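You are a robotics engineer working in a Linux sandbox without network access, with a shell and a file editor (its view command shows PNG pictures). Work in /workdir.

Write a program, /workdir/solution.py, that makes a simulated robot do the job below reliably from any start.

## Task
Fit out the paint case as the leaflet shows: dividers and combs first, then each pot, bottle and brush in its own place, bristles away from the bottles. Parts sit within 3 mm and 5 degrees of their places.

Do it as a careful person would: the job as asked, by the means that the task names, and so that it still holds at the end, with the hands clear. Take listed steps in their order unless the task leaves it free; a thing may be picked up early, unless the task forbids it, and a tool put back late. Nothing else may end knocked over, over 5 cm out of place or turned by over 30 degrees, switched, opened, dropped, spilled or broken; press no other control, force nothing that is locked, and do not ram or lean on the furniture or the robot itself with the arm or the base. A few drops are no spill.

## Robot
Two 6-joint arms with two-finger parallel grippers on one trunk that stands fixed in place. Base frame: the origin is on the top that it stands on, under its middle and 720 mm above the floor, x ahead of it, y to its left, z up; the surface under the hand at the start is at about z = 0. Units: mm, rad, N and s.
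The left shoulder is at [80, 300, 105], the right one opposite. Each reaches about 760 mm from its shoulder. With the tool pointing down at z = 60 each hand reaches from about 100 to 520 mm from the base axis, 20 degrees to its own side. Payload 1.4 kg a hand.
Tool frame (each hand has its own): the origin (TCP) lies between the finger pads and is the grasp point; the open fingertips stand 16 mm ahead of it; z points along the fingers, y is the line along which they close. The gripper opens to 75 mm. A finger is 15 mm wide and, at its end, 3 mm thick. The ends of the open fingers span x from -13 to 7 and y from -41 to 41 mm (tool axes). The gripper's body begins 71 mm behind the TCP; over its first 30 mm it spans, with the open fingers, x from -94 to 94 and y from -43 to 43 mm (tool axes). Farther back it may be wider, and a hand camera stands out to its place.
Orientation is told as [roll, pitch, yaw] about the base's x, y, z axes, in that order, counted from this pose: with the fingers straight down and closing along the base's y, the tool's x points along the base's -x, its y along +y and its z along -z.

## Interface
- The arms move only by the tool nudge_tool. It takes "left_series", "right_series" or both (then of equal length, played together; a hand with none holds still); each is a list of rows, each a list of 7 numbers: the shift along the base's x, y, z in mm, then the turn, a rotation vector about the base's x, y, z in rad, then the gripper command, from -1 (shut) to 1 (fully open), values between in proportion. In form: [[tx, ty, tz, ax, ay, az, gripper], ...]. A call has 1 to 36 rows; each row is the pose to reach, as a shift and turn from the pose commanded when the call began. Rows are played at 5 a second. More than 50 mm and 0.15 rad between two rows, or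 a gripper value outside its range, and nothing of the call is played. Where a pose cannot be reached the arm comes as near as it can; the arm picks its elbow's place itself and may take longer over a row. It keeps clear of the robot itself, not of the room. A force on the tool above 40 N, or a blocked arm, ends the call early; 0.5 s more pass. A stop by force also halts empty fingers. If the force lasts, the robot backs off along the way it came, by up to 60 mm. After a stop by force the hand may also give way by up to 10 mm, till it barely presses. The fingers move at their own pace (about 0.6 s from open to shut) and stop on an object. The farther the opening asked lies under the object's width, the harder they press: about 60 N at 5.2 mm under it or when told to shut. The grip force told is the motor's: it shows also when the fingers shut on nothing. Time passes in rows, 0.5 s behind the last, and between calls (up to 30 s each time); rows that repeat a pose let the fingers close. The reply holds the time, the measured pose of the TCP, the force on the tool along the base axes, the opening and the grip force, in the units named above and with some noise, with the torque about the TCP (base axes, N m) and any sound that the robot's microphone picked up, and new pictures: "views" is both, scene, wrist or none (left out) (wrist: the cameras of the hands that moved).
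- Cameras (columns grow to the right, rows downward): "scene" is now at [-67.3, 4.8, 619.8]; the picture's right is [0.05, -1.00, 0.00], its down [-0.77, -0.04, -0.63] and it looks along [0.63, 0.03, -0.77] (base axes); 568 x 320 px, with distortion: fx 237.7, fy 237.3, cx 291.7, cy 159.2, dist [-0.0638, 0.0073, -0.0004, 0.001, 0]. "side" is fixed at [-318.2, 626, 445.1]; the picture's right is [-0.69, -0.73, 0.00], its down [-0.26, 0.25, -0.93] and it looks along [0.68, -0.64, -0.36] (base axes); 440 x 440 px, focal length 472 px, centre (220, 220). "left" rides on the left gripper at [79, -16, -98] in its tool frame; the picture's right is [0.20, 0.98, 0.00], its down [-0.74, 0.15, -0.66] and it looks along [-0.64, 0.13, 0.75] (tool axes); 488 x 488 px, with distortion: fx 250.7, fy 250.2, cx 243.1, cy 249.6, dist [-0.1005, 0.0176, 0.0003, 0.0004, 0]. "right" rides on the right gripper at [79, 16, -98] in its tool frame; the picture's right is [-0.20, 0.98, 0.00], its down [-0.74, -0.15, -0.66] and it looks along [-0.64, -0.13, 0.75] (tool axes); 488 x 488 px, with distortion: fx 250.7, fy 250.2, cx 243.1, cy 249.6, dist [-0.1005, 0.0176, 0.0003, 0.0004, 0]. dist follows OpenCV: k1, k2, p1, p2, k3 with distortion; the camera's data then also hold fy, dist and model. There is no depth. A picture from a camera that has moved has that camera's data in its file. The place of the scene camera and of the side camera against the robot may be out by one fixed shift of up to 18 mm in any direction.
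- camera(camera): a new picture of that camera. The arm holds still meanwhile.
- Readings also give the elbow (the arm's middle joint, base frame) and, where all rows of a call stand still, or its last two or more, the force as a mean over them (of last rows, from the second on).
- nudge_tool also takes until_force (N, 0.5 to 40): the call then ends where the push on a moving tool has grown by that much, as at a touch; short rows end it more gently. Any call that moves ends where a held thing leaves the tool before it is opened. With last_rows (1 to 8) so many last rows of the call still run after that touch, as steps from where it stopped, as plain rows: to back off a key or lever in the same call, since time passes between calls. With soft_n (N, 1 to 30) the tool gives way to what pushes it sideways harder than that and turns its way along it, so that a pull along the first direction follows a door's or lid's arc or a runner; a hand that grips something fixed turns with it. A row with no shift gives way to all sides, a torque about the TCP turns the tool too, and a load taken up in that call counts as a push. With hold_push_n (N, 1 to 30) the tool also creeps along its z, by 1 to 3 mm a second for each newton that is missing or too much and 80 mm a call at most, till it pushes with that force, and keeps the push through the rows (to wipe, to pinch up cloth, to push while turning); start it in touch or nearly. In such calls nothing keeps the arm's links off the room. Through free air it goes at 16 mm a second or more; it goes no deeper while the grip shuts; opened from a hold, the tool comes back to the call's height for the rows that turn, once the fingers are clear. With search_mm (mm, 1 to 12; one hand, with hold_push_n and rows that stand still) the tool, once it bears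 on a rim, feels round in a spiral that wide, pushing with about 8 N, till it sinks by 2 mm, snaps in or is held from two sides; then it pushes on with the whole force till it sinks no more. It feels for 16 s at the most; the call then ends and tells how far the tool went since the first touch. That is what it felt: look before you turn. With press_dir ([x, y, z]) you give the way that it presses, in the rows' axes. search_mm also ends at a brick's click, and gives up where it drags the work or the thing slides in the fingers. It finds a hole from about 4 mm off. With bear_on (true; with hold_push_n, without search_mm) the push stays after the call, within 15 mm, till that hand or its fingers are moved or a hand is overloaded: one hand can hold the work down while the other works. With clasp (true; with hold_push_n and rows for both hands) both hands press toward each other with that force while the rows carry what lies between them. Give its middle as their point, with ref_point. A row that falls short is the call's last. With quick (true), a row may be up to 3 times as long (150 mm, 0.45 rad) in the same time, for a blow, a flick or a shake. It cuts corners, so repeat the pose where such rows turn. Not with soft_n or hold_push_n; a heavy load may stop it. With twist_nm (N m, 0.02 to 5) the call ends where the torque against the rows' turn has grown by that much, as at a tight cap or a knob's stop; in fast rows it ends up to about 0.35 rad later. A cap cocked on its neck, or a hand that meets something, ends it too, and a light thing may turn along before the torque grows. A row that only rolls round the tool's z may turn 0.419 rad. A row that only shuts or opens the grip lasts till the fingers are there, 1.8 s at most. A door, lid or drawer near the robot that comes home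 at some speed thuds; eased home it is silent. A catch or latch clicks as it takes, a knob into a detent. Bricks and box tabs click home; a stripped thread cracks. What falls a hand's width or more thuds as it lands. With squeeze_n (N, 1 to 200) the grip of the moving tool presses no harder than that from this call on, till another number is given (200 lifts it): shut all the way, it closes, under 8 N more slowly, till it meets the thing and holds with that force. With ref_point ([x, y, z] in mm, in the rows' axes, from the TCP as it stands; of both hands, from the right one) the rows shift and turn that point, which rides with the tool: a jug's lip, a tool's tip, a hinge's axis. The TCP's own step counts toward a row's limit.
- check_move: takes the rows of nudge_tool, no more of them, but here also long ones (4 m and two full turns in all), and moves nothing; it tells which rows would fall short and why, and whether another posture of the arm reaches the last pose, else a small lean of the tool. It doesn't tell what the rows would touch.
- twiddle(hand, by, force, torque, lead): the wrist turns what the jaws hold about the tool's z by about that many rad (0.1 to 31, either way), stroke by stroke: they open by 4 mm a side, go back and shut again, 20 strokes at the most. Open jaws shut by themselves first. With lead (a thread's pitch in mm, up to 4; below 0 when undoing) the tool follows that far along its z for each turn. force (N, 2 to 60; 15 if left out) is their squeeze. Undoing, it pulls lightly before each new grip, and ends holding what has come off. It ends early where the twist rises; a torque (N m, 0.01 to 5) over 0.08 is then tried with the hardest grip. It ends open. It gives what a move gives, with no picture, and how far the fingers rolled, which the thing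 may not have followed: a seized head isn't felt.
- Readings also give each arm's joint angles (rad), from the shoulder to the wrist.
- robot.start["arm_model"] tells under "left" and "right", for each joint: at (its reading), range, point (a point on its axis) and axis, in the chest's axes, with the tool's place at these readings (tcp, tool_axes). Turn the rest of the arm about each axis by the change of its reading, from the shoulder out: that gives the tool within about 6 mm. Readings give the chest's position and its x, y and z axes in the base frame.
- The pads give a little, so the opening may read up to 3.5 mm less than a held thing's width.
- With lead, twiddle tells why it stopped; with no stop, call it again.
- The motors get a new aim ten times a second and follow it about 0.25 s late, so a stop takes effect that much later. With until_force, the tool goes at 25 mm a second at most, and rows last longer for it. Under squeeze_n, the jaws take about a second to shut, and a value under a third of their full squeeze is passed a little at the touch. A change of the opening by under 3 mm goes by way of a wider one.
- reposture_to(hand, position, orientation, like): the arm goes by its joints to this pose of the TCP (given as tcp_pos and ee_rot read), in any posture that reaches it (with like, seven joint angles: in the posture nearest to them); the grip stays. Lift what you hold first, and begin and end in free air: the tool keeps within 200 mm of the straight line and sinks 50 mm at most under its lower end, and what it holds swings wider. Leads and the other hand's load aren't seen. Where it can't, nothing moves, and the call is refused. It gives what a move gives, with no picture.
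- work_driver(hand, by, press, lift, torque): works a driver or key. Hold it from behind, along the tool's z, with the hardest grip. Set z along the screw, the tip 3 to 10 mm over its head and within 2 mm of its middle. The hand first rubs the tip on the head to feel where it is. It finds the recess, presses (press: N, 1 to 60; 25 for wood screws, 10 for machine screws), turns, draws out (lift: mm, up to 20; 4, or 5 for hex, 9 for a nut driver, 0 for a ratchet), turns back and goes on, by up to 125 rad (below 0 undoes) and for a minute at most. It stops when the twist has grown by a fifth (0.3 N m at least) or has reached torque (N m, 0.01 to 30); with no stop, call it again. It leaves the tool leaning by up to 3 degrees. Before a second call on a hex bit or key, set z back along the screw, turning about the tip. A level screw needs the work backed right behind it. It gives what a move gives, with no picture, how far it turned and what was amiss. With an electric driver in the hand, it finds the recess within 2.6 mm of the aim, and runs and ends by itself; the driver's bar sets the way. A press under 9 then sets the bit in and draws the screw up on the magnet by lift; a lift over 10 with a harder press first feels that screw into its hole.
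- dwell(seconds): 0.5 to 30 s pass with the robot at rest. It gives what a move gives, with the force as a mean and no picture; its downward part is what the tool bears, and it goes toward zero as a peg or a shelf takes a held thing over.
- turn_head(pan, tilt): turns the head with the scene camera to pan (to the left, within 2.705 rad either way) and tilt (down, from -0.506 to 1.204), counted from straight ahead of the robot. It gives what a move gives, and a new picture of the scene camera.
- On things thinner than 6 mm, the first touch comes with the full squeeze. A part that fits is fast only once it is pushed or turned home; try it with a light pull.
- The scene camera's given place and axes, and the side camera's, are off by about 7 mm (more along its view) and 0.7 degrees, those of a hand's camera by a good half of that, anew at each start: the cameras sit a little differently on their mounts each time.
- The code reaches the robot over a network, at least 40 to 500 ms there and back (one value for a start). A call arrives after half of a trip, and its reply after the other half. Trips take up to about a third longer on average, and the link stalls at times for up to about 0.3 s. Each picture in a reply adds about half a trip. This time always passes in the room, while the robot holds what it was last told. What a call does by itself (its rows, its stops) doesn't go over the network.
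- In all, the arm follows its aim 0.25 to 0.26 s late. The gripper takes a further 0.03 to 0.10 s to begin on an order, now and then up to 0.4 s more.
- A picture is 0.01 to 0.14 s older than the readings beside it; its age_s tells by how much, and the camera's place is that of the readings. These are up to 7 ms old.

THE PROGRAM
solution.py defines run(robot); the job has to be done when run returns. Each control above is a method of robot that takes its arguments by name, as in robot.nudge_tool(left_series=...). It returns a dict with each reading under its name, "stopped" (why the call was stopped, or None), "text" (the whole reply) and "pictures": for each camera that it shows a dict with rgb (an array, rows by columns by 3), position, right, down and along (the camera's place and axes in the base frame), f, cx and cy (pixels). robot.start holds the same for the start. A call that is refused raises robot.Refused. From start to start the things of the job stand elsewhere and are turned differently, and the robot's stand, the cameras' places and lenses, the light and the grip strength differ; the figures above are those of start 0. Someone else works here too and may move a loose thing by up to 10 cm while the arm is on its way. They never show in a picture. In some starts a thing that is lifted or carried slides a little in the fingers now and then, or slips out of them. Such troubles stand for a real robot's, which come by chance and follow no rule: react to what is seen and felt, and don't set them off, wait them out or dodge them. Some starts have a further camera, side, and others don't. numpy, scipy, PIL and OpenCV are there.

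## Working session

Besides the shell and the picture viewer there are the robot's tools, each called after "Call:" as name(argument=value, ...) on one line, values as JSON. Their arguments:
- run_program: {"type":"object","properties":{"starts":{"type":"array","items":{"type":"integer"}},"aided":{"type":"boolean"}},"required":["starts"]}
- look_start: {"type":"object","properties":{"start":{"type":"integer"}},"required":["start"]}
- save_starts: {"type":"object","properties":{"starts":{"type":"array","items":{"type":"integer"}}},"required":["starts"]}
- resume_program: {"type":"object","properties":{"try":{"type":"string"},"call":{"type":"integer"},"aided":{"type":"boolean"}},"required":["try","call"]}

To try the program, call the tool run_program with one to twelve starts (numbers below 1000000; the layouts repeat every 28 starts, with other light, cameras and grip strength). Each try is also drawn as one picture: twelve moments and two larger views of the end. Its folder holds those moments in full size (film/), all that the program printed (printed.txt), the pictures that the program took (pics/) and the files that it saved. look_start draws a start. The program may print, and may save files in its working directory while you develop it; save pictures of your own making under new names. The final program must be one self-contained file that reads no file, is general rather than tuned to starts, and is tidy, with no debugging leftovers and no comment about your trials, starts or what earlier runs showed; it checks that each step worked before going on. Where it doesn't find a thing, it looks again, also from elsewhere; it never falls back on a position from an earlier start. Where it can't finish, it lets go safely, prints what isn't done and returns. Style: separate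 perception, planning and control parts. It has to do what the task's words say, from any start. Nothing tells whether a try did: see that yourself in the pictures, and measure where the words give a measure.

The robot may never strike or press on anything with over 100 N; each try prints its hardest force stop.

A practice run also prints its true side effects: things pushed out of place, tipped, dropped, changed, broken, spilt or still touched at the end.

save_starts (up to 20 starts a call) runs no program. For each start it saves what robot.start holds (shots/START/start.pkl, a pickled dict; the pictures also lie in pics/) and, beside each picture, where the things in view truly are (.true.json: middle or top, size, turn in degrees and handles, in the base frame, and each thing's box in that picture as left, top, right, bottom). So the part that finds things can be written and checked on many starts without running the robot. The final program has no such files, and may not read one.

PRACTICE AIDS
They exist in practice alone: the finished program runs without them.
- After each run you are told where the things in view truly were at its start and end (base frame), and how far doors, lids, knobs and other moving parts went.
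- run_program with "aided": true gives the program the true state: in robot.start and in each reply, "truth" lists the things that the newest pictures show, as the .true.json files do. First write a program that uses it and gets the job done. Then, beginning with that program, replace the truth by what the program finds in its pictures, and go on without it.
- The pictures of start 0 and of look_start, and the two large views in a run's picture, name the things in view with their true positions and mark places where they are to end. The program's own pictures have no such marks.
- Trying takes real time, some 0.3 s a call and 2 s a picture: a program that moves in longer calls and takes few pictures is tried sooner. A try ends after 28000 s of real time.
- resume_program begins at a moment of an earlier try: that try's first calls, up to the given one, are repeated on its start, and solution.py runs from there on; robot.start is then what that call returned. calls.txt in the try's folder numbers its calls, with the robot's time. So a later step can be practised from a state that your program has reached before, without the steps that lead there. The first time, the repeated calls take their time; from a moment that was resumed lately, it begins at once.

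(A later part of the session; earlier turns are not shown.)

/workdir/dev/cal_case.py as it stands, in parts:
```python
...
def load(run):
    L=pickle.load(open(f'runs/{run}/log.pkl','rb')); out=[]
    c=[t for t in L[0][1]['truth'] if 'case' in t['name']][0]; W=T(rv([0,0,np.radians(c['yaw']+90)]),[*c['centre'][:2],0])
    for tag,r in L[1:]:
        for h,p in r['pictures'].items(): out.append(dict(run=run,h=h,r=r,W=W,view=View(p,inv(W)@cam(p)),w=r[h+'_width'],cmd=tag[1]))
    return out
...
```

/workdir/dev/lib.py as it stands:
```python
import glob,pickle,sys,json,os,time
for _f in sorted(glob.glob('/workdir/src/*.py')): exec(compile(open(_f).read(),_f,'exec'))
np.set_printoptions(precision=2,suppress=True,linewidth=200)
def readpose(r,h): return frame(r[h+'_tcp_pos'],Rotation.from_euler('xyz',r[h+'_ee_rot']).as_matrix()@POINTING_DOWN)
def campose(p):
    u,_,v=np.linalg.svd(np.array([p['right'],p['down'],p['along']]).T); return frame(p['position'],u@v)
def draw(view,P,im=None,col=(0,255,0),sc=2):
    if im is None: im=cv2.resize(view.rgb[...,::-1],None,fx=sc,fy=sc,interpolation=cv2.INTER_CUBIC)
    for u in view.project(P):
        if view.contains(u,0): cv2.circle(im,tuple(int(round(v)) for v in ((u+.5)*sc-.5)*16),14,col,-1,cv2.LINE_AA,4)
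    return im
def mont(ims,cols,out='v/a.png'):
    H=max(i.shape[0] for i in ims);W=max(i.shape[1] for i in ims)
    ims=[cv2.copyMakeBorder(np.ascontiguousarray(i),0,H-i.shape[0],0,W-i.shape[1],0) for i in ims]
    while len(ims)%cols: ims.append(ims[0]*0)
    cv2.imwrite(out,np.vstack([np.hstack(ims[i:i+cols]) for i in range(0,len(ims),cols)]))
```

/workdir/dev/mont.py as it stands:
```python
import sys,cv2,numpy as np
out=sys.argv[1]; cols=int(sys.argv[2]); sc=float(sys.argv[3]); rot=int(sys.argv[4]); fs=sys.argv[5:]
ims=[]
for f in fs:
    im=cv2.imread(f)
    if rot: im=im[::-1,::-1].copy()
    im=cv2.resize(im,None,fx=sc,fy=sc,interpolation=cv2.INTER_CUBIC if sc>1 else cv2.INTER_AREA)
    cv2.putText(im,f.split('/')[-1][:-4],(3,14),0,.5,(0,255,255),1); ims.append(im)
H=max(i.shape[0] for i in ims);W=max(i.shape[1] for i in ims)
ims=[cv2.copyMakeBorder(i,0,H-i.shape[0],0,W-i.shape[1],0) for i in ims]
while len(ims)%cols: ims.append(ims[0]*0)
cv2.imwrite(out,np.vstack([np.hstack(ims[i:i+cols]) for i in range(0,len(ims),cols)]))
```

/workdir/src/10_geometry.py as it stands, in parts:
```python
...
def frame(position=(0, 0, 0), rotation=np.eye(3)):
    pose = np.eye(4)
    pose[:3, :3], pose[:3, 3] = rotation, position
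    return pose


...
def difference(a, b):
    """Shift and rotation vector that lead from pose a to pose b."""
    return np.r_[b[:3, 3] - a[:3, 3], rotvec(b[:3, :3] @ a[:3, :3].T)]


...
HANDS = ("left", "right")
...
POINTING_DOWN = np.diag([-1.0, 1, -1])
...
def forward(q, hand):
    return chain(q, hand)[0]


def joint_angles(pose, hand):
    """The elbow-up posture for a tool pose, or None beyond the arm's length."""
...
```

View /workdir/v/a.png

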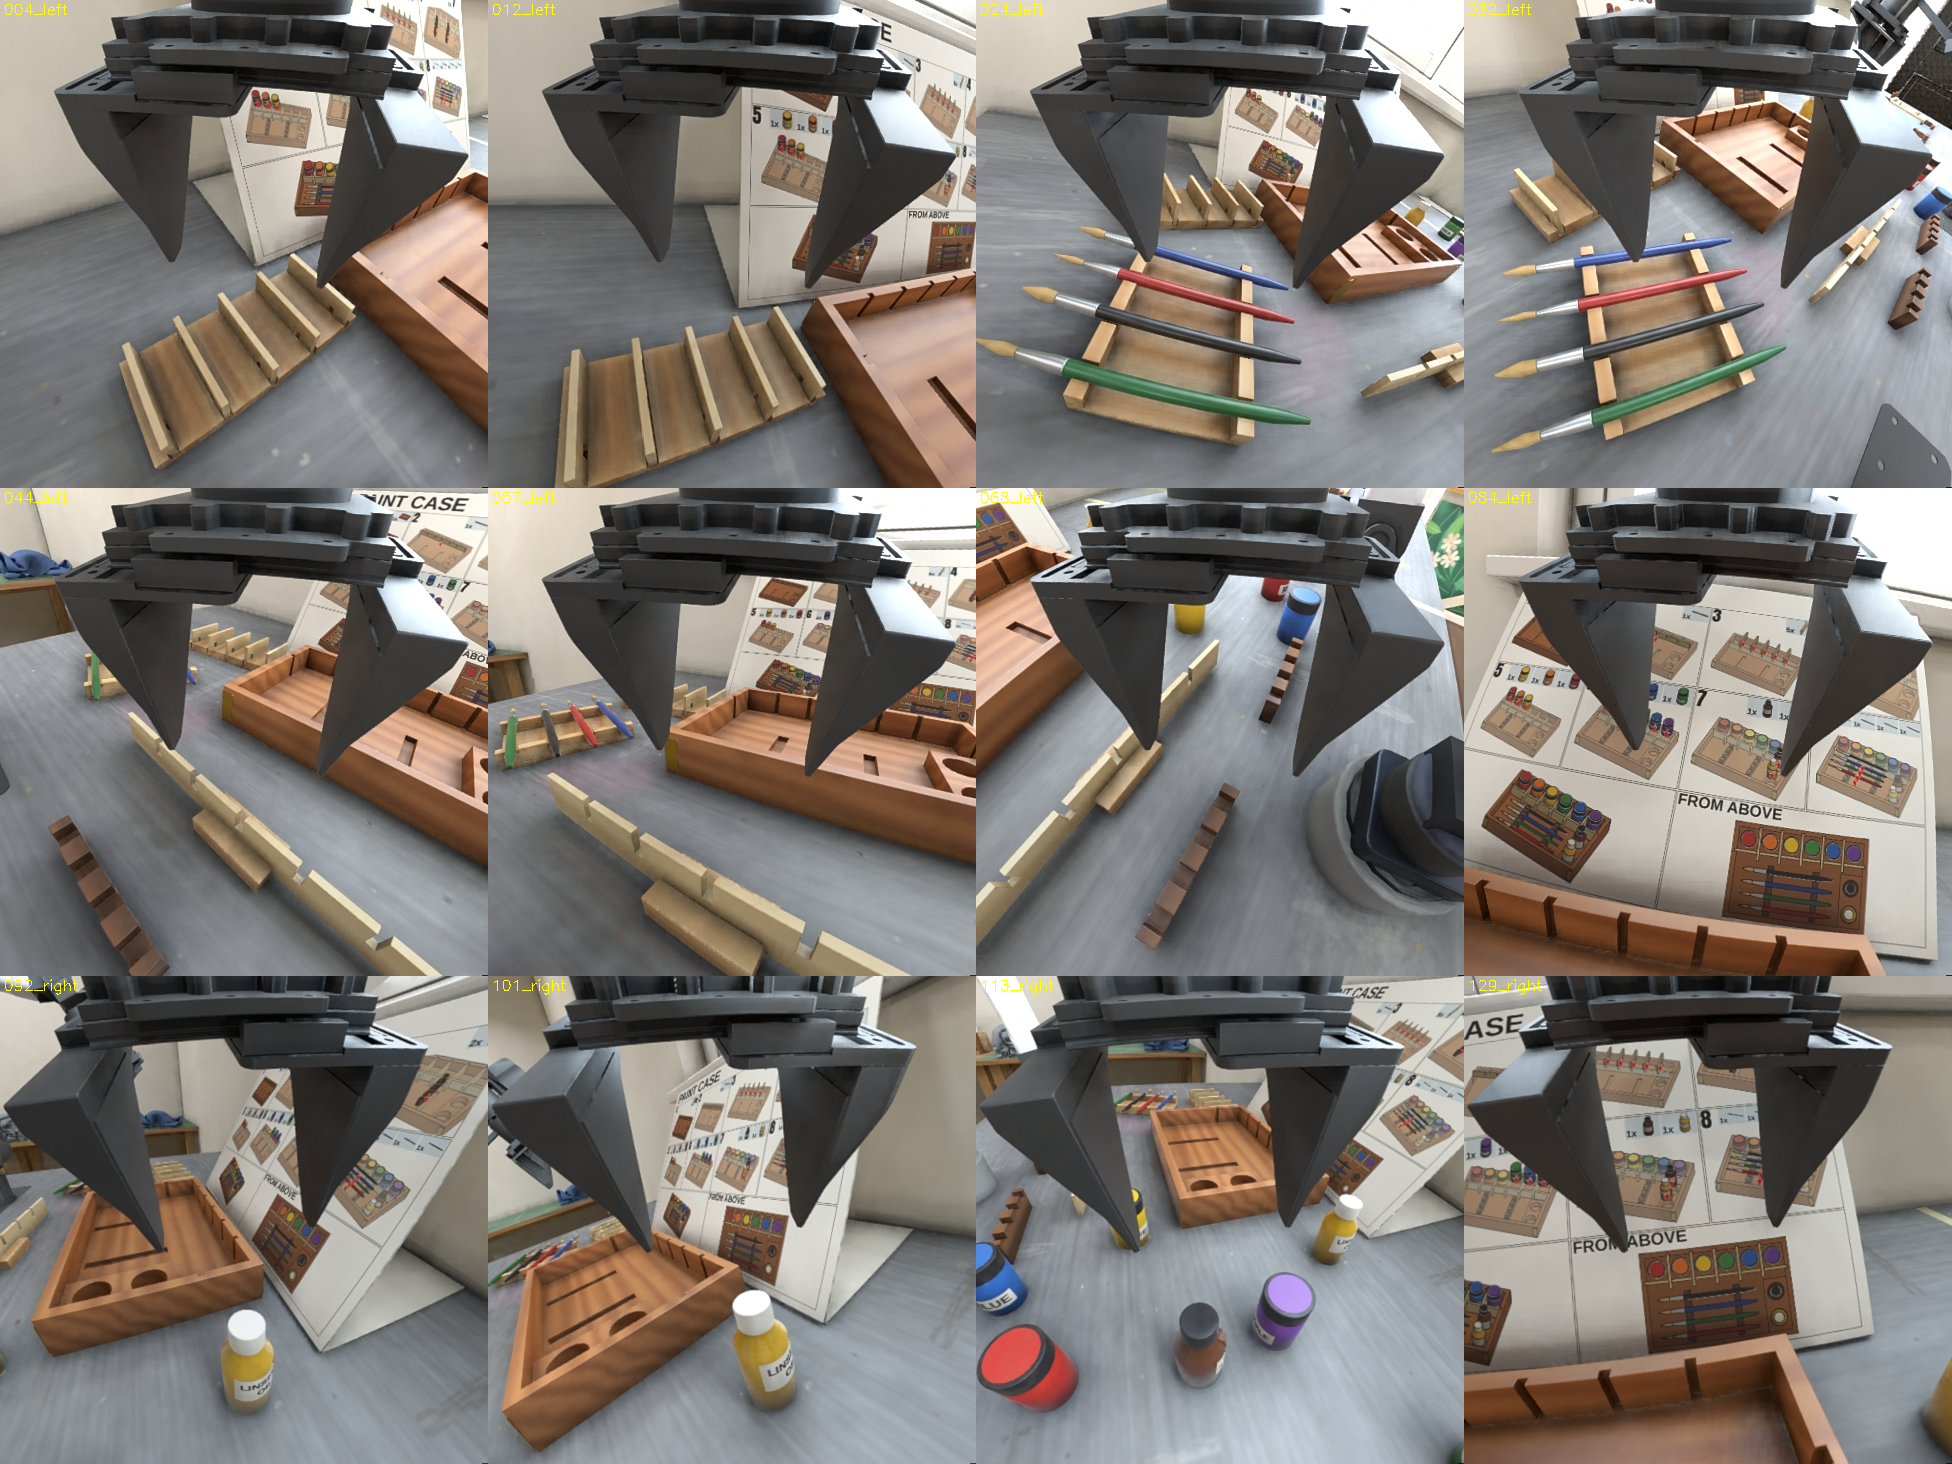

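```bash
cd /workdir && cp solution.py dev/exp_dither.py && cat > solution.py <<'E'
E
cat src/10_geometry.py > solution.py && cat >> solution.py <<'E'
import pickle
def readpose(r,h): return frame(r[h+'_tcp_pos'],Rotation.from_euler('xyz',r[h+'_ee_rot']).as_matrix()@POINTING_DOWN)
def run(robot):
    L=[robot.start]; cmd={h:readpose(robot.start,h) for h in HANDS}
    q0={h:joint_angles(cmd[h],h) for h in HANDS}
    way=[np.array([0,0.05,1.55,1.4,1.57,0]),np.array([-1.6,0.05,1.55,1.4,1.57,0]),np.array([-2.2,0.5,1.15,1.4,1.57,0])]
    S={}
    for h in HANDS:
        qs=[]; a=q0[h]
        for b,n in zip(way,(6,17,8)):
            qs+=[a+(b-a)*(k+1)/n for k in range(n)]; a=b
        qs+=[a]*2
        S[h+'_series']=[[float(v) for v in difference(cmd[h],forward(q,h))]+[1.] for q in qs]
    r=robot.nudge_tool(**S,views='wrist'); L.append(r); print(r['stopped'],'reach' in r['text'])
    for pan,tilt in ((0,1.0),(.8,.95),(-.8,.95)):
        L.append(robot.turn_head(pan=pan,tilt=tilt))
    pickle.dump(L,open('log.pkl','wb'))
E
```

```text
(no output)
```

Call:
run_program(starts=[0,1,2,3,4,5,6,7,8,9,10,11], aided=true)

```text
start 0: the program ran to its end; ended at 12 s after 4 calls; force stops 0; side effects: none; picture: runs/009_start0/film.png
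truly, at the start (base frame, mm): wooden paint case middle [383.0, 7.0, 22.0], turned -88.0 degrees; long divider middle [189.0, 43.0, 20.0], turned -93.0 degrees; short divider middle [426.0, 330.0, 20.0], turned -84.0 degrees; short divider middle [430.0, 294.0, 20.0], turned -84.0 degrees; short divider middle [434.0, 258.0, 20.0], turned -84.0 degrees; short divider middle [438.0, 222.0, 20.0], turned -84.0 degrees; short divider middle [443.0, 187.0, 20.0], turned -84.0 degrees; brush comb middle [111.0, 72.0, 15.0], turned -2.0 degrees; brush comb middle [112.0, -105.0, 15.0], turned 3.0 degrees; red paint pot middle [178.0, -274.0, 28.0], turned -89.0 degrees; orange paint pot middle [167.0, -374.0, 28.0], turned 99.0 degrees; yellow paint pot middle [239.0, -142.0, 28.0], turned 76.0 degrees; green paint pot middle [427.0, -404.0, 28.0], turned 171.0 degrees; blue paint pot middle [126.0, -194.0, 28.0], turned 4.0 degrees; purple paint pot middle [345.0, -276.0, 28.0], turned -94.0 degrees; oil bottle middle [436.0, -216.0, 37.0], turned 24.0 degrees
truly, at the end (base frame, mm): wooden paint case middle [383.0, 7.0, 22.0], turned -88.0 degrees; long divider middle [189.0, 43.0, 20.0], turned -93.0 degrees; short divider middle [426.0, 330.0, 20.0], turned -84.0 degrees; short divider middle [430.0, 294.0, 20.0], turned -84.0 degrees; short divider middle [434.0, 258.0, 20.0], turned -84.0 degrees; short divider middle [438.0, 222.0, 20.0], turned -84.0 degrees; short divider middle [443.0, 187.0, 20.0], turned -84.0 degrees; brush comb middle [111.0, 72.0, 15.0], turned -2.0 degrees; brush comb middle [112.0, -105.0, 15.0], turned 3.0 degrees; red paint pot middle [178.0, -274.0, 28.0], turned -89.0 degrees; orange paint pot middle [167.0, -374.0, 28.0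], turned 99.0 degrees; yellow paint pot middle [239.0, -142.0, 28.0], turned 76.0 degrees; green paint pot middle [427.0, -404.0, 28.0], turned 171.0 degrees; blue paint pot middle [126.0, -194.0, 28.0], turned 4.0 degrees; purple paint pot middle [345.0, -276.0, 28.0], turned -94.0 degrees; oil bottle middle [436.0, -216.0, 37.0], turned 24.0 degrees
None False

start 1: the program ran to its end; ended at 14 s after 4 calls; force stops 0; side effects: none; picture: runs/009_start1/film.png
truly, at the start (base frame, mm): wooden paint case middle [379.0, 325.0, 22.0], turned -92.0 degrees; long divider middle [197.0, 239.0, 20.0], turned -86.0 degrees; short divider middle [429.0, 679.0, 20.0], turned -101.0 degrees; short divider middle [423.0, 644.0, 20.0], turned -101.0 degrees; short divider middle [416.0, 608.0, 20.0], turned -101.0 degrees; short divider middle [409.0, 573.0, 20.0], turned -101.0 degrees; short divider middle [403.0, 538.0, 20.0], turned -101.0 degrees; brush comb middle [250.0, 376.0, 15.0], turned 5.0 degrees; brush comb middle [318.0, 117.0, 15.0], turned -127.0 degrees; red paint pot middle [129.0, 173.0, 28.0], turned 49.0 degrees; orange paint pot middle [248.0, -140.0, 28.0], turned 30.0 degrees; yellow paint pot middle [380.0, -57.0, 28.0], turned 151.0 degrees; green paint pot middle [435.0, 64.0, 28.0], turned 148.0 degrees; blue paint pot middle [448.0, -21.0, 28.0], turned -3.0 degrees; purple paint pot middle [314.0, -124.0, 28.0], turned -10.0 degrees; oil bottle middle [340.0, 21.0, 37.0], turned -81.0 degrees
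truly, at the end (base frame, mm): wooden paint case middle [379.0, 325.0, 22.0], turned -92.0 degrees; long divider middle [197.0, 239.0, 20.0], turned -86.0 degrees; short divider middle [429.0, 679.0, 20.0], turned -101.0 degrees; short divider middle [423.0, 644.0, 20.0], turned -101.0 degrees; short divider middle [416.0, 608.0, 20.0], turned -101.0 degrees; short divider middle [409.0, 573.0, 20.0], turned -101.0 degrees; short divider middle [403.0, 538.0, 20.0], turned -101.0 degrees; brush comb middle [250.0, 376.0, 15.0], turned 5.0 degrees; brush comb middle [318.0, 117.0, 15.0], turned -127.0 degrees; red paint pot middle [129.0, 173.0, 28.0], turned 49.0 degrees; orange paint pot middle [248.0, -140.0, 28.0], turned 30.0 degrees; yellow paint pot middle [380.0, -57.0, 28.0], turned 151.0 degrees; green paint pot middle [435.0, 64.0, 28.0], turned 148.0 degrees; blue paint pot middle [448.0, -21.0, 28.0], turned -3.0 degrees; purple paint pot middle [314.0, -124.0, 28.0], turned -10.0 degrees; oil bottle middle [340.0, 21.0, 37.0], turned -81.0 degrees
None False

start 2: the program ran to its end; ended at 13 s after 4 calls; force stops 0; side effects: none; picture: runs/009_start2/film.png
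truly, at the start (base frame, mm): wooden paint case middle [368.0, 196.0, 22.0], turned -94.0 degrees; long divider middle [200.0, 149.0, 20.0], turned -91.0 degrees; short divider middle [412.0, 559.0, 20.0], turned -83.0 degrees; short divider middle [416.0, 523.0, 20.0], turned -83.0 degrees; short divider middle [420.0, 487.0, 20.0], turned -83.0 degrees; short divider middle [425.0, 451.0, 20.0], turned -83.0 degrees; short divider middle [429.0, 416.0, 20.0], turned -83.0 degrees; brush comb middle [229.0, 291.0, 15.0], turned -4.0 degrees; brush comb middle [240.0, 130.0, 15.0], turned 0.0 degrees; red paint pot middle [252.0, -111.0, 28.0], turned 129.0 degrees; orange paint pot middle [535.0, -99.0, 28.0], turned -123.0 degrees; yellow paint pot middle [128.0, 75.0, 28.0], turned 153.0 degrees; green paint pot middle [229.0, -235.0, 28.0], turned 69.0 degrees; blue paint pot middle [329.0, -14.0, 28.0], turned 90.0 degrees; purple paint pot middle [505.0, -180.0, 28.0], turned 33.0 degrees; oil bottle middle [414.0, -205.0, 37.0], turned 10.0 degrees
truly, at the end (base frame, mm): wooden paint case middle [368.0, 196.0, 22.0], turned -94.0 degrees; long divider middle [200.0, 149.0, 20.0], turned -91.0 degrees; short divider middle [412.0, 559.0, 20.0], turned -83.0 degrees; short divider middle [416.0, 523.0, 20.0], turned -83.0 degrees; short divider middle [420.0, 487.0, 20.0], turned -83.0 degrees; short divider middle [425.0, 451.0, 20.0], turned -83.0 degrees; short divider middle [429.0, 416.0, 20.0], turned -83.0 degrees; brush comb middle [229.0, 291.0, 15.0], turned -4.0 degrees; brush comb middle [240.0, 130.0, 15.0], turned 0.0 degrees; red paint pot middle [252.0, -111.0, 28.0], turned 129.0 degrees; orange paint pot middle [535.0, -99.0, 28.0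], turned -123.0 degrees; yellow paint pot middle [128.0, 75.0, 28.0], turned 153.0 degrees; green paint pot middle [229.0, -235.0, 28.0], turned 69.0 degrees; blue paint pot middle [329.0, -14.0, 28.0], turned 90.0 degrees; purple paint pot middle [505.0, -180.0, 28.0], turned 33.0 degrees; oil bottle middle [414.0, -205.0, 37.0], turned 10.0 degrees
None False

start 3: the program ran to its end; ended at 13 s after 4 calls; force stops 0; side effects: none; picture: runs/009_start3/film.png
truly, at the start (base frame, mm): wooden paint case middle [365.0, -111.0, 22.0], turned -91.0 degrees; long divider middle [151.0, -123.0, 20.0], turned -80.0 degrees; short divider middle [400.0, 230.0, 20.0], turned -90.0 degrees; short divider middle [400.0, 194.0, 20.0], turned -90.0 degrees; short divider middle [400.0, 158.0, 20.0], turned -90.0 degrees; short divider middle [400.0, 122.0, 20.0], turned -90.0 degrees; short divider middle [400.0, 86.0, 20.0], turned -90.0 degrees; brush comb middle [238.0, -23.0, 15.0], turned 0.0 degrees; brush comb middle [232.0, -201.0, 15.0], turned -165.0 degrees; red paint pot middle [253.0, -408.0, 28.0], turned -32.0 degrees; orange paint pot middle [364.0, -402.0, 28.0], turned -178.0 degrees; yellow paint pot middle [481.0, -525.0, 28.0], turned -149.0 degrees; green paint pot middle [388.0, -320.0, 28.0], turned -74.0 degrees; blue paint pot middle [261.0, -502.0, 28.0], turned 132.0 degrees; purple paint pot middle [125.0, -522.0, 28.0], turned -34.0 degrees; oil bottle middle [222.0, -307.0, 37.0], turned 73.0 degrees
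truly, at the end (base frame, mm): wooden paint case middle [365.0, -111.0, 22.0], turned -91.0 degrees; long divider middle [151.0, -123.0, 20.0], turned -80.0 degrees; short divider middle [400.0, 230.0, 20.0], turned -90.0 degrees; short divider middle [400.0, 194.0, 20.0], turned -90.0 degrees; short divider middle [400.0, 158.0, 20.0], turned -90.0 degrees; short divider middle [400.0, 122.0, 20.0], turned -90.0 degrees; short divider middle [400.0, 86.0, 20.0], turned -90.0 degrees; brush comb middle [238.0, -23.0, 15.0], turned 0.0 degrees; brush comb middle [232.0, -201.0, 15.0], turned -165.0 degrees; red paint pot middle [253.0, -408.0, 28.0], turned -32.0 degrees; orange paint pot middle [364.0, -402.0, 28.0], turned -178.0 degrees; yellow paint pot middle [481.0, -525.0, 28.0], turned -149.0 degrees; green paint pot middle [388.0, -320.0, 28.0], turned -74.0 degrees; blue paint pot middle [261.0, -502.0, 28.0], turned 132.0 degrees; purple paint pot middle [125.0, -522.0, 28.0], turned -34.0 degrees; oil bottle middle [222.0, -307.0, 37.0], turned 73.0 degrees
None False

start 4: the program ran to its end; ended at 13 s after 4 calls; force stops 0; side effects: none; picture: runs/009_start4/film.png
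truly, at the start (base frame, mm): wooden paint case middle [324.0, 229.0, 22.0], turned -86.0 degrees; long divider middle [153.0, 149.0, 20.0], turned -90.0 degrees; short divider middle [368.0, 599.0, 20.0], turned -79.0 degrees; short divider middle [375.0, 564.0, 20.0], turned -79.0 degrees; short divider middle [381.0, 529.0, 20.0], turned -79.0 degrees; short divider middle [388.0, 493.0, 20.0], turned -79.0 degrees; short divider middle [395.0, 458.0, 20.0], turned -79.0 degrees; brush comb middle [183.0, 308.0, 15.0], turned 3.0 degrees; brush comb middle [108.0, 30.0, 15.0], turned 24.0 degrees; red paint pot middle [259.0, -59.0, 28.0], turned -151.0 degrees; orange paint pot middle [336.0, -65.0, 28.0], turned -106.0 degrees; yellow paint pot middle [348.0, 18.0, 28.0], turned -165.0 degrees; green paint pot middle [419.0, -179.0, 28.0], turned -118.0 degrees; blue paint pot middle [42.0, -164.0, 28.0], turned 115.0 degrees; purple paint pot middle [109.0, -130.0, 28.0], turned -35.0 degrees; oil bottle middle [12.0, 147.0, 37.0], turned 37.0 degrees
truly, at the end (base frame, mm): wooden paint case middle [324.0, 229.0, 22.0], turned -86.0 degrees; long divider middle [153.0, 149.0, 20.0], turned -90.0 degrees; short divider middle [368.0, 599.0, 20.0], turned -79.0 degrees; short divider middle [375.0, 564.0, 20.0], turned -79.0 degrees; short divider middle [381.0, 529.0, 20.0], turned -79.0 degrees; short divider middle [388.0, 493.0, 20.0], turned -79.0 degrees; short divider middle [395.0, 458.0, 20.0], turned -79.0 degrees; brush comb middle [183.0, 308.0, 15.0], turned 3.0 degrees; brush comb middle [108.0, 30.0, 15.0], turned 24.0 degrees; red paint pot middle [259.0, -59.0, 28.0], turned -151.0 degrees; orange paint pot middle [336.0, -65.0,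 28.0], turned -106.0 degrees; yellow paint pot middle [348.0, 18.0, 28.0], turned -165.0 degrees; green paint pot middle [419.0, -179.0, 28.0], turned -118.0 degrees; blue paint pot middle [42.0, -164.0, 28.0], turned 115.0 degrees; purple paint pot middle [109.0, -130.0, 28.0], turned -35.0 degrees; oil bottle middle [12.0, 147.0, 37.0], turned 37.0 degrees
None False

start 5: the program ran to its end; ended at 13 s after 4 calls; force stops 0; side effects: none; picture: runs/009_start5/film.png
truly, at the start (base frame, mm): wooden paint case middle [367.0, 319.0, 22.0], turned -91.0 degrees; long divider middle [183.0, 232.0, 20.0], turned -81.0 degrees; short divider middle [394.0, 672.0, 20.0], turned -79.0 degrees; short divider middle [401.0, 637.0, 20.0], turned -79.0 degrees; short divider middle [408.0, 601.0, 20.0], turned -79.0 degrees; short divider middle [416.0, 566.0, 20.0], turned -79.0 degrees; short divider middle [423.0, 531.0, 20.0], turned -79.0 degrees; brush comb middle [238.0, 361.0, 15.0], turned 4.0 degrees; brush comb middle [117.0, 46.0, 15.0], turned 69.0 degrees; red paint pot middle [77.0, 136.0, 28.0], turned -36.0 degrees; orange paint pot middle [385.0, -59.0, 28.0], turned 88.0 degrees; yellow paint pot middle [320.0, -31.0, 28.0], turned -26.0 degrees; green paint pot middle [570.0, 39.0, 28.0], turned 44.0 degrees; blue paint pot middle [256.0, -68.0, 28.0], turned 7.0 degrees; purple paint pot middle [254.0, 135.0, 28.0], turned -99.0 degrees; oil bottle middle [132.0, -118.0, 37.0], turned 177.0 degrees
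truly, at the end (base frame, mm): wooden paint case middle [367.0, 319.0, 22.0], turned -91.0 degrees; long divider middle [183.0, 232.0, 20.0], turned -81.0 degrees; short divider middle [394.0, 672.0, 20.0], turned -79.0 degrees; short divider middle [401.0, 637.0, 20.0], turned -79.0 degrees; short divider middle [408.0, 601.0, 20.0], turned -79.0 degrees; short divider middle [416.0, 566.0, 20.0], turned -79.0 degrees; short divider middle [423.0, 531.0, 20.0], turned -79.0 degrees; brush comb middle [238.0, 361.0, 15.0], turned 4.0 degrees; brush comb middle [117.0, 46.0, 15.0], turned 69.0 degrees; red paint pot middle [77.0, 136.0, 28.0], turned -36.0 degrees; orange paint pot middle [385.0, -59.0, 28.0], turned 88.0 degrees; yellow paint pot middle [320.0, -31.0, 28.0], turned -26.0 degrees; green paint pot middle [570.0, 39.0, 28.0], turned 44.0 degrees; blue paint pot middle [256.0, -68.0, 28.0], turned 7.0 degrees; purple paint pot middle [254.0, 135.0, 28.0], turned -99.0 degrees; oil bottle middle [132.0, -118.0, 37.0], turned 177.0 degrees
None False

start 6: the program ran to its end; ended at 15 s after 4 calls; force stops 0; side effects: none; picture: runs/009_start6/film.png
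truly, at the start (base frame, mm): wooden paint case middle [382.0, 91.0, 22.0], turned -91.0 degrees; long divider middle [150.0, 135.0, 20.0], turned -85.0 degrees; short divider middle [424.0, 489.0, 20.0], turned -83.0 degrees; short divider middle [428.0, 453.0, 20.0], turned -83.0 degrees; short divider middle [432.0, 417.0, 20.0], turned -83.0 degrees; short divider middle [436.0, 382.0, 20.0], turned -83.0 degrees; short divider middle [441.0, 346.0, 20.0], turned -83.0 degrees; brush comb middle [217.0, 188.0, 15.0], turned -24.0 degrees; brush comb middle [241.0, 33.0, 15.0], turned 23.0 degrees; red paint pot middle [122.0, -60.0, 28.0], turned -171.0 degrees; orange paint pot middle [203.0, -93.0, 28.0], turned -67.0 degrees; yellow paint pot middle [36.0, -130.0, 28.0], turned -141.0 degrees; green paint pot middle [391.0, -297.0, 28.0], turned 132.0 degrees; blue paint pot middle [185.0, -155.0, 28.0], turned 15.0 degrees; purple paint pot middle [524.0, -175.0, 28.0], turned -44.0 degrees; oil bottle middle [278.0, -307.0, 37.0], turned 51.0 degrees
truly, at the end (base frame, mm): wooden paint case middle [382.0, 91.0, 22.0], turned -91.0 degrees; long divider middle [150.0, 135.0, 20.0], turned -85.0 degrees; short divider middle [424.0, 489.0, 20.0], turned -83.0 degrees; short divider middle [428.0, 453.0, 20.0], turned -83.0 degrees; short divider middle [432.0, 417.0, 20.0], turned -83.0 degrees; short divider middle [436.0, 382.0, 20.0], turned -83.0 degrees; short divider middle [441.0, 346.0, 20.0], turned -83.0 degrees; brush comb middle [217.0, 188.0, 15.0], turned -24.0 degrees; brush comb middle [241.0, 33.0, 15.0], turned 23.0 degrees; red paint pot middle [122.0, -60.0, 28.0], turned -171.0 degrees; orange paint pot middle [203.0, -93.0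, 28.0], turned -67.0 degrees; yellow paint pot middle [36.0, -130.0, 28.0], turned -141.0 degrees; green paint pot middle [391.0, -297.0, 28.0], turned 132.0 degrees; blue paint pot middle [185.0, -155.0, 28.0], turned 15.0 degrees; purple paint pot middle [524.0, -175.0, 28.0], turned -44.0 degrees; oil bottle middle [278.0, -307.0, 37.0], turned 51.0 degrees
None False

start 7: the program ran to its end; ended at 13 s after 4 calls; force stops 0; side effects: none; picture: runs/009_start7/film.png
truly, at the start (base frame, mm): wooden paint case middle [371.0, 200.0, 22.0], turned -90.0 degrees; long divider middle [177.0, 152.0, 20.0], turned -89.0 degrees; short divider middle [414.0, 522.0, 20.0], turned -89.0 degrees; short divider middle [414.0, 486.0, 20.0], turned -89.0 degrees; short divider middle [415.0, 450.0, 20.0], turned -89.0 degrees; short divider middle [415.0, 414.0, 20.0], turned -89.0 degrees; short divider middle [415.0, 378.0, 20.0], turned -89.0 degrees; brush comb middle [236.0, 166.0, 15.0], turned -10.0 degrees; brush comb middle [80.0, 135.0, 15.0], turned -36.0 degrees; red paint pot middle [234.0, -158.0, 28.0], turned 169.0 degrees; orange paint pot middle [147.0, -62.0, 28.0], turned -104.0 degrees; yellow paint pot middle [224.0, -88.0, 28.0], turned -19.0 degrees; green paint pot middle [229.0, -24.0, 28.0], turned -170.0 degrees; blue paint pot middle [479.0, -37.0, 28.0], turned 92.0 degrees; purple paint pot middle [364.0, -17.0, 28.0], turned 78.0 degrees; oil bottle middle [370.0, -114.0, 37.0], turned 120.0 degrees
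truly, at the end (base frame, mm): wooden paint case middle [371.0, 200.0, 22.0], turned -90.0 degrees; long divider middle [177.0, 152.0, 20.0], turned -89.0 degrees; short divider middle [414.0, 522.0, 20.0], turned -89.0 degrees; short divider middle [414.0, 486.0, 20.0], turned -89.0 degrees; short divider middle [415.0, 450.0, 20.0], turned -89.0 degrees; short divider middle [415.0, 414.0, 20.0], turned -89.0 degrees; short divider middle [415.0, 378.0, 20.0], turned -89.0 degrees; brush comb middle [236.0, 166.0, 15.0], turned -10.0 degrees; brush comb middle [80.0, 135.0, 15.0], turned -36.0 degrees; red paint pot middle [234.0, -158.0, 28.0], turned 169.0 degrees; orange paint pot middle [147.0, -62.0, 28.0], turned -104.0 degrees; yellow paint pot middle [224.0, -88.0, 28.0], turned -19.0 degrees; green paint pot middle [229.0, -24.0, 28.0], turned -170.0 degrees; blue paint pot middle [479.0, -37.0, 28.0], turned 92.0 degrees; purple paint pot middle [364.0, -17.0, 28.0], turned 78.0 degrees; oil bottle middle [370.0, -114.0, 37.0], turned 120.0 degrees
None False

start 8: the program ran to its end; ended at 13 s after 4 calls; force stops 0; side effects: none; picture: runs/009_start8/film.png
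truly, at the start (base frame, mm): wooden paint case middle [378.0, 124.0, 22.0], turned -94.0 degrees; long divider middle [166.0, 121.0, 20.0], turned -96.0 degrees; short divider middle [434.0, 496.0, 20.0], turned -103.0 degrees; short divider middle [426.0, 461.0, 20.0], turned -103.0 degrees; short divider middle [418.0, 426.0, 20.0], turned -103.0 degrees; short divider middle [410.0, 391.0, 20.0], turned -103.0 degrees; short divider middle [402.0, 355.0, 20.0], turned -103.0 degrees; brush comb middle [220.0, 102.0, 15.0], turned -16.0 degrees; brush comb middle [266.0, -170.0, 15.0], turned 73.0 degrees; red paint pot middle [189.0, -83.0, 28.0], turned 48.0 degrees; orange paint pot middle [96.0, -41.0, 28.0], turned 178.0 degrees; yellow paint pot middle [276.0, -302.0, 28.0], turned 119.0 degrees; green paint pot middle [377.0, -273.0, 28.0], turned 147.0 degrees; blue paint pot middle [477.0, -232.0, 28.0], turned 71.0 degrees; purple paint pot middle [136.0, -149.0, 28.0], turned 107.0 degrees; oil bottle middle [253.0, -65.0, 37.0], turned 53.0 degrees
truly, at the end (base frame, mm): wooden paint case middle [378.0, 124.0, 22.0], turned -94.0 degrees; long divider middle [166.0, 121.0, 20.0], turned -96.0 degrees; short divider middle [434.0, 496.0, 20.0], turned -103.0 degrees; short divider middle [426.0, 461.0, 20.0], turned -103.0 degrees; short divider middle [418.0, 426.0, 20.0], turned -103.0 degrees; short divider middle [410.0, 391.0, 20.0], turned -103.0 degrees; short divider middle [402.0, 355.0, 20.0], turned -103.0 degrees; brush comb middle [220.0, 102.0, 15.0], turned -16.0 degrees; brush comb middle [266.0, -170.0, 15.0], turned 73.0 degrees; red paint pot middle [189.0, -83.0, 28.0], turned 48.0 degrees; orange paint pot middle [96.0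, -41.0, 28.0], turned 178.0 degrees; yellow paint pot middle [276.0, -302.0, 28.0], turned 119.0 degrees; green paint pot middle [377.0, -273.0, 28.0], turned 147.0 degrees; blue paint pot middle [477.0, -232.0, 28.0], turned 71.0 degrees; purple paint pot middle [136.0, -149.0, 28.0], turned 107.0 degrees; oil bottle middle [253.0, -65.0, 37.0], turned 53.0 degrees
None False

start 9: the program crashed; ended at 0 s after 1 calls; force stops 0; side effects: none; picture: runs/009_start9/film.png
truly, at the start (base frame, mm): wooden paint case middle [381.0, 372.0, 22.0], turned -92.0 degrees; long divider middle [180.0, 386.0, 20.0], turned -88.0 degrees; short divider middle [446.0, 785.0, 20.0], turned -80.0 degrees; short divider middle [452.0, 749.0, 20.0], turned -80.0 degrees; short divider middle [459.0, 714.0, 20.0], turned -80.0 degrees; short divider middle [465.0, 678.0, 20.0], turned -80.0 degrees; short divider middle [472.0, 643.0, 20.0], turned -80.0 degrees; brush comb middle [242.0, 484.0, 15.0], turned 4.0 degrees; brush comb middle [256.0, 362.0, 15.0], turned 179.0 degrees; red paint pot middle [234.0, 248.0, 28.0], turned 175.0 degrees; orange paint pot middle [294.0, 131.0, 28.0], turned -83.0 degrees; yellow paint pot middle [234.0, -12.0, 28.0], turned 67.0 degrees; green paint pot middle [163.0, 179.0, 28.0], turned -90.0 degrees; blue paint pot middle [367.0, 124.0, 28.0], turned 148.0 degrees; purple paint pot middle [122.0, 409.0, 28.0], turned 123.0 degrees; oil bottle middle [433.0, 131.0, 37.0], turned -36.0 degrees
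truly, at the end (base frame, mm): wooden paint case middle [381.0, 372.0, 22.0], turned -92.0 degrees; long divider middle [180.0, 386.0, 20.0], turned -88.0 degrees; short divider middle [446.0, 785.0, 20.0], turned -80.0 degrees; short divider middle [452.0, 749.0, 20.0], turned -80.0 degrees; short divider middle [459.0, 714.0, 20.0], turned -80.0 degrees; short divider middle [465.0, 678.0, 20.0], turned -80.0 degrees; short divider middle [472.0, 643.0, 20.0], turned -80.0 degrees; brush comb middle [242.0, 484.0, 15.0], turned 4.0 degrees; brush comb middle [256.0, 362.0, 15.0], turned 179.0 degrees; red paint pot middle [234.0, 248.0, 28.0], turned 175.0 degrees; orange paint pot middle [294.0, 131.0, 28.0], turned -83.0 degrees; yellow paint pot middle [234.0, -12.0, 28.0], turned 67.0 degrees; green paint pot middle [163.0, 179.0, 28.0], turned -90.0 degrees; blue paint pot middle [367.0, 124.0, 28.0], turned 148.0 degrees; purple paint pot middle [122.0, 409.0, 28.0], turned 123.0 degrees; oil bottle middle [433.0, 131.0, 37.0], turned -36.0 degrees
Traceback (most recent call last):
  File "solution.py", line 170, in run
    r=robot.nudge_tool(**S,views='wrist'); L.append(r); print(r['stopped'],'reach' in r['text'])
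Refused: row 1 steps farther than a row can; nothing moved

start 10: the program ran to its end; ended at 13 s after 4 calls; force stops 0; side effects: none; picture: runs/009_start10/film.png
truly, at the start (base frame, mm): wooden paint case middle [363.0, -46.0, 22.0], turned -91.0 degrees; long divider middle [172.0, -87.0, 20.0], turned -106.0 degrees; short divider middle [510.0, 327.0, 20.0], turned -120.0 degrees; short divider middle [492.0, 296.0, 20.0], turned -120.0 degrees; short divider middle [474.0, 265.0, 20.0], turned -120.0 degrees; short divider middle [456.0, 234.0, 20.0], turned -120.0 degrees; short divider middle [437.0, 203.0, 20.0], turned -120.0 degrees; brush comb middle [240.0, 20.0, 15.0], turned 0.0 degrees; brush comb middle [172.0, -407.0, 15.0], turned 25.0 degrees; red paint pot middle [274.0, -292.0, 28.0], turned 43.0 degrees; orange paint pot middle [491.0, -454.0, 28.0], turned 132.0 degrees; yellow paint pot middle [408.0, -264.0, 28.0], turned 96.0 degrees; green paint pot middle [245.0, -472.0, 28.0], turned -21.0 degrees; blue paint pot middle [44.0, -127.0, 28.0], turned -26.0 degrees; purple paint pot middle [392.0, -366.0, 28.0], turned -57.0 degrees; oil bottle middle [179.0, -262.0, 37.0], turned 14.0 degrees
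truly, at the end (base frame, mm): wooden paint case middle [363.0, -46.0, 22.0], turned -91.0 degrees; long divider middle [172.0, -87.0, 20.0], turned -106.0 degrees; short divider middle [510.0, 327.0, 20.0], turned -120.0 degrees; short divider middle [492.0, 296.0, 20.0], turned -120.0 degrees; short divider middle [474.0, 265.0, 20.0], turned -120.0 degrees; short divider middle [456.0, 234.0, 20.0], turned -120.0 degrees; short divider middle [437.0, 203.0, 20.0], turned -120.0 degrees; brush comb middle [240.0, 20.0, 15.0], turned 0.0 degrees; brush comb middle [172.0, -407.0, 15.0], turned 25.0 degrees; red paint pot middle [274.0, -292.0, 28.0], turned 43.0 degrees; orange paint pot middle [491.0, -454.0, 28.0], turned 132.0 degrees; yellow paint pot middle [408.0, -264.0, 28.0], turned 96.0 degrees; green paint pot middle [245.0, -472.0, 28.0], turned -21.0 degrees; blue paint pot middle [44.0, -127.0, 28.0], turned -26.0 degrees; purple paint pot middle [392.0, -366.0, 28.0], turned -57.0 degrees; oil bottle middle [179.0, -262.0, 37.0], turned 14.0 degrees
None False

start 11: the program ran to its end; ended at 12 s after 4 calls; force stops 0; side effects: none; picture: runs/009_start11/film.png
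truly, at the start (base frame, mm): wooden paint case middle [385.0, -154.0, 22.0], turned -89.0 degrees; long divider middle [183.0, -204.0, 20.0], turned -86.0 degrees; short divider middle [405.0, 225.0, 20.0], turned -93.0 degrees; short divider middle [403.0, 189.0, 20.0], turned -93.0 degrees; short divider middle [401.0, 153.0, 20.0], turned -93.0 degrees; short divider middle [399.0, 117.0, 20.0], turned -93.0 degrees; short divider middle [397.0, 81.0, 20.0], turned -93.0 degrees; brush comb middle [243.0, -40.0, 15.0], turned 5.0 degrees; brush comb middle [233.0, -214.0, 15.0], turned 8.0 degrees; red paint pot middle [238.0, -299.0, 28.0], turned 2.0 degrees; orange paint pot middle [150.0, -443.0, 28.0], turned 75.0 degrees; yellow paint pot middle [108.0, -150.0, 28.0], turned -140.0 degrees; green paint pot middle [266.0, -426.0, 28.0], turned 155.0 degrees; blue paint pot middle [364.0, -528.0, 28.0], turned -9.0 degrees; purple paint pot middle [500.0, -415.0, 28.0], turned 132.0 degrees; oil bottle middle [176.0, -520.0, 37.0], turned -145.0 degrees
truly, at the end (base frame, mm): wooden paint case middle [385.0, -154.0, 22.0], turned -89.0 degrees; long divider middle [183.0, -204.0, 20.0], turned -86.0 degrees; short divider middle [405.0, 225.0, 20.0], turned -93.0 degrees; short divider middle [403.0, 189.0, 20.0], turned -93.0 degrees; short divider middle [401.0, 153.0, 20.0], turned -93.0 degrees; short divider middle [399.0, 117.0, 20.0], turned -93.0 degrees; short divider middle [397.0, 81.0, 20.0], turned -93.0 degrees; brush comb middle [243.0, -40.0, 15.0], turned 5.0 degrees; brush comb middle [233.0, -214.0, 15.0], turned 8.0 degrees; red paint pot middle [238.0, -299.0, 28.0], turned 2.0 degrees; orange paint pot middle [150.0, -443.0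, 28.0], turned 75.0 degrees; yellow paint pot middle [108.0, -150.0, 28.0], turned -140.0 degrees; green paint pot middle [266.0, -426.0, 28.0], turned 155.0 degrees; blue paint pot middle [364.0, -528.0, 28.0], turned -9.0 degrees; purple paint pot middle [500.0, -415.0, 28.0], turned 132.0 degrees; oil bottle middle [176.0, -520.0, 37.0], turned -145.0 degrees
None False
```

```bash
cd /workdir && cat > dev/t.py <<'E'
exec(open('dev/lib.py').read())
for s in range(32):
    r=pickle.load(open(f'shots/{s}/start.pkl','rb'))
    print(s,*[np.r_[r[h+'_tcp_pos'],r[h+'_ee_rot']] for h in HANDS],r['chest position'],r['head pan, tilt'],joint_angles(readpose(r,'left'),'left'))
E
python dev/t.py; python dev/mont.py v/a.png 3 1 0 runs/009_start{0,1,3,4}/pics/00[234]_scene.png
```

```text
0 [397.   295.7  117.7   -0.01   0.02   0.  ] [ 398.2  -295.7   123.      0.01    0.02    0.  ] [0.1, -0.0, 105.0] [0.052, 0.885] [0.01 0.44 1.31 1.4  1.56 0.01]
1 [395.9  295.8  115.1   -0.01   0.02   0.  ] [ 396.8  -296.3   120.7     0.01    0.03   -0.  ] [-0.1, -0.0, 105.0] [0.593, 1.021] [0.01 0.44 1.33 1.39 1.57 0.01]
2 [398.2  295.7  128.8   -0.01   0.01   0.  ] [ 399.2  -296.6   127.8     0.01    0.02   -0.  ] [-0.2, -0.1, 105.1] [0.466, 1.129] [0.01 0.45 1.26 1.44 1.57 0.01]
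3 [397.7  295.2  108.8   -0.01   0.01  -0.  ] [ 398.4  -295.9   120.1     0.01    0.03    0.  ] [0.0, -0.0, 105.2] [-0.518, 1.005] [0.01 0.44 1.35 1.36 1.56 0.01]
4 [396.8  295.9  129.5   -0.01   0.02   0.  ] [ 396.1  -295.6   125.3     0.01    0.02    0.  ] [-0.0, -0.1, 105.0] [0.262, 1.138] [0.01 0.45 1.26 1.45 1.57 0.01]
5 [396.9  296.1  116.3   -0.01   0.01   0.  ] [ 396.5  -296.4   121.7     0.01    0.03   -0.  ] [0.0, 0.1, 105.0] [0.328, 0.949] [0.01 0.44 1.32 1.39 1.56 0.01]
6 [396.7  295.8  115.5   -0.01   0.02   0.  ] [ 397.3  -296.    120.7     0.01    0.03   -0.  ] [0.0, -0.0, 105.1] [0.021, 1.033] [0.01 0.44 1.32 1.39 1.56 0.01]
7 [396.4  295.5  114.8   -0.01   0.02   0.  ] [ 397.9  -295.7   119.9     0.01    0.03   -0.  ] [0.0, 0.0, 105.1] [0.41, 0.97] [0.01 0.44 1.33 1.39 1.56 0.01]
8 [221.6  509.   114.     0.     0.01  -0.  ] [ 399.   -296.5   126.7     0.      0.02   -0.01] [0.0, -0.0, 105.0] [0.246, 1.005] [-0.79  0.08  1.78  1.28  1.58 -0.79]
9 [ 85.3  641.5  126.6    0.01   0.01   0.  ] [ 398.7  -296.5   126.4     0.      0.02   -0.  ] [-0.2, 0.0, 105.1] [0.557, 1.028] [-1.37  0.28  1.49  1.35  1.58 -1.36]
10 [395.8  296.2  115.2   -0.01   0.02   0.  ] [ 397.4  -296.6   120.7     0.      0.03    0.  ] [-0.2, -0.0, 105.0] [-0.122, 1.066] [0.01 0.44 1.33 1.39 1.56 0.01]
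11 [398.   295.1  105.5   -0.01   0.01  -0.  ] [ 397.6  -296.5   120.5     0.      0.03   -0.01] [0.1, 0.1, 105.1] [-0.199, 1.068] [0.01 0.44 1.37 1.35 1.56 0.01]
12 [396.8  295.7  119.2   -0.01   0.02   0.  ] [ 397.8  -296.    120.7     0.01    0.03    0.  ] [0.1, -0.0, 105.1] [-0.157, 1.058] [0.01 0.44 1.31 1.41 1.56 0.01]
13 [398.2  295.9  129.    -0.01   0.01   0.  ] [ 398.5  -295.6   127.6     0.01    0.02   -0.  ] [0.0, -0.0, 104.9] [0.508, 0.977] [0.01 0.45 1.26 1.44 1.57 0.01]
14 [393.3  296.1  109.2   -0.01   0.03   0.  ] [ 398.   -296.    120.6     0.01    0.02   -0.  ] [0.2, 0.2, 104.9] [0.065, 0.99] [0.01 0.44 1.36 1.37 1.57 0.01]
15 [188.4  627.8  112.     0.01   0.     0.01] [ 398.7  -296.1   120.3     0.01    0.02   -0.  ] [0.1, -0.2, 104.9] [0.323, 1.014] [-1.09  0.38  1.42  1.33  1.57 -1.08]
16 [395.8  296.1  117.6   -0.01   0.02   0.01] [ 397.1  -295.9   120.7     0.01    0.03   -0.  ] [0.1, -0.1, 105.0] [0.03, 0.984] [0.01 0.44 1.32 1.4  1.56 0.01]
17 [396.9  295.4  130.1   -0.01   0.02   0.  ] [ 397.6  -296.3   126.7     0.01    0.02   -0.  ] [-0.0, 0.0, 105.0] [0.237, 1.04] [0.01 0.45 1.26 1.45 1.56 0.01]
18 [188.8  628.2  112.6    0.01   0.     0.  ] [ 397.1  -296.    120.9     0.01    0.03   -0.01] [-0.0, 0.0, 105.0] [0.291, 1.164] [-1.08  0.37  1.43  1.33  1.58 -1.08]
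19 [397.9  295.9  118.8   -0.01   0.01   0.  ] [ 395.2  -296.1   123.3     0.01    0.03    0.  ] [-0.1, 0.0, 105.0] [0.316, 1.058] [0.01 0.44 1.31 1.4  1.56 0.01]
20 [398.   295.9  122.4   -0.01   0.01   0.  ] [ 398.3  -296.4   127.1     0.      0.02   -0.  ] [0.1, 0.0, 105.2] [0.222, 1.04] [0.01 0.44 1.29 1.42 1.57 0.01]
21 [188.4  627.8  113.     0.01   0.     0.01] [ 396.9  -295.6   120.9     0.01    0.03    0.  ] [-0.1, -0.1, 105.0] [0.478, 1.075] [-1.08  0.38  1.42  1.34  1.58 -1.08]
22 [397.1  296.1  115.6   -0.01   0.02   0.  ] [ 396.7  -296.3   121.3     0.01    0.03   -0.  ] [0.1, -0.0, 105.1] [0.286, 1.051] [0.01 0.44 1.32 1.39 1.56 0.01]
23 [393.9  296.5  116.4   -0.01   0.03   0.  ] [ 397.   -295.7   121.9     0.01    0.03    0.  ] [-0.1, 0.0, 105.1] [-0.264, 1.045] [0.01 0.44 1.32 1.4  1.57 0.01]
24 [188.1  628.5  113.3    0.01   0.01   0.  ] [ 397.6  -295.8   120.6     0.01    0.03    0.  ] [-0.1, 0.2, 104.9] [0.195, 1.068] [-1.08  0.38  1.42  1.34  1.58 -1.08]
25 [397.8  295.6  115.5   -0.01   0.01   0.  ] [ 397.2  -295.6   120.5     0.01    0.03    0.  ] [0.2, 0.0, 105.1] [-0.12, 0.984] [0.01 0.44 1.32 1.39 1.56 0.01]
26 [396.9  295.6  115.2   -0.01   0.01   0.  ] [ 396.6  -296.1   120.6     0.01    0.03   -0.  ] [0.2, 0.1, 105.0] [0.283, 1.147] [0.01 0.44 1.33 1.39 1.56 0.01]
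27 [396.4  295.6  115.4   -0.01   0.02   0.  ] [ 396.9  -295.9   120.6     0.01    0.03   -0.  ] [-0.0, -0.0, 105.0] [-0.281, 0.99] [0.01 0.44 1.32 1.39 1.56 0.01]
28 [396.8  295.6  117.2   -0.01   0.02   0.  ] [ 398.3  -295.5   122.8     0.01    0.02    0.  ] [-0.1, -0.0, 104.8] [-0.082, 1.157] [0.01 0.44 1.32 1.4  1.56 0.01]
29 [396.2  295.8  115.    -0.01   0.02   0.  ] [ 397.1  -296.2   120.5     0.01    0.03   -0.  ] [0.0, 0.0, 104.9] [0.246, 0.96] [0.01 0.44 1.32 1.39 1.57 0.01]
30 [398.3  295.9  128.7   -0.01   0.01   0.  ] [ 399.2  -296.5   127.6     0.01    0.02   -0.  ] [0.2, -0.1, 105.0] [0.272, 0.993] [0.01 0.45 1.26 1.44 1.57 0.01]
31 [397.4  295.3  108.6   -0.01   0.01  -0.  ] [ 398.5  -295.7   120.2     0.01    0.02    0.  ] [-0.1, -0.2, 105.2] [-0.527, 1.019] [0.01 0.44 1.35 1.36 1.56 0.  ]
```

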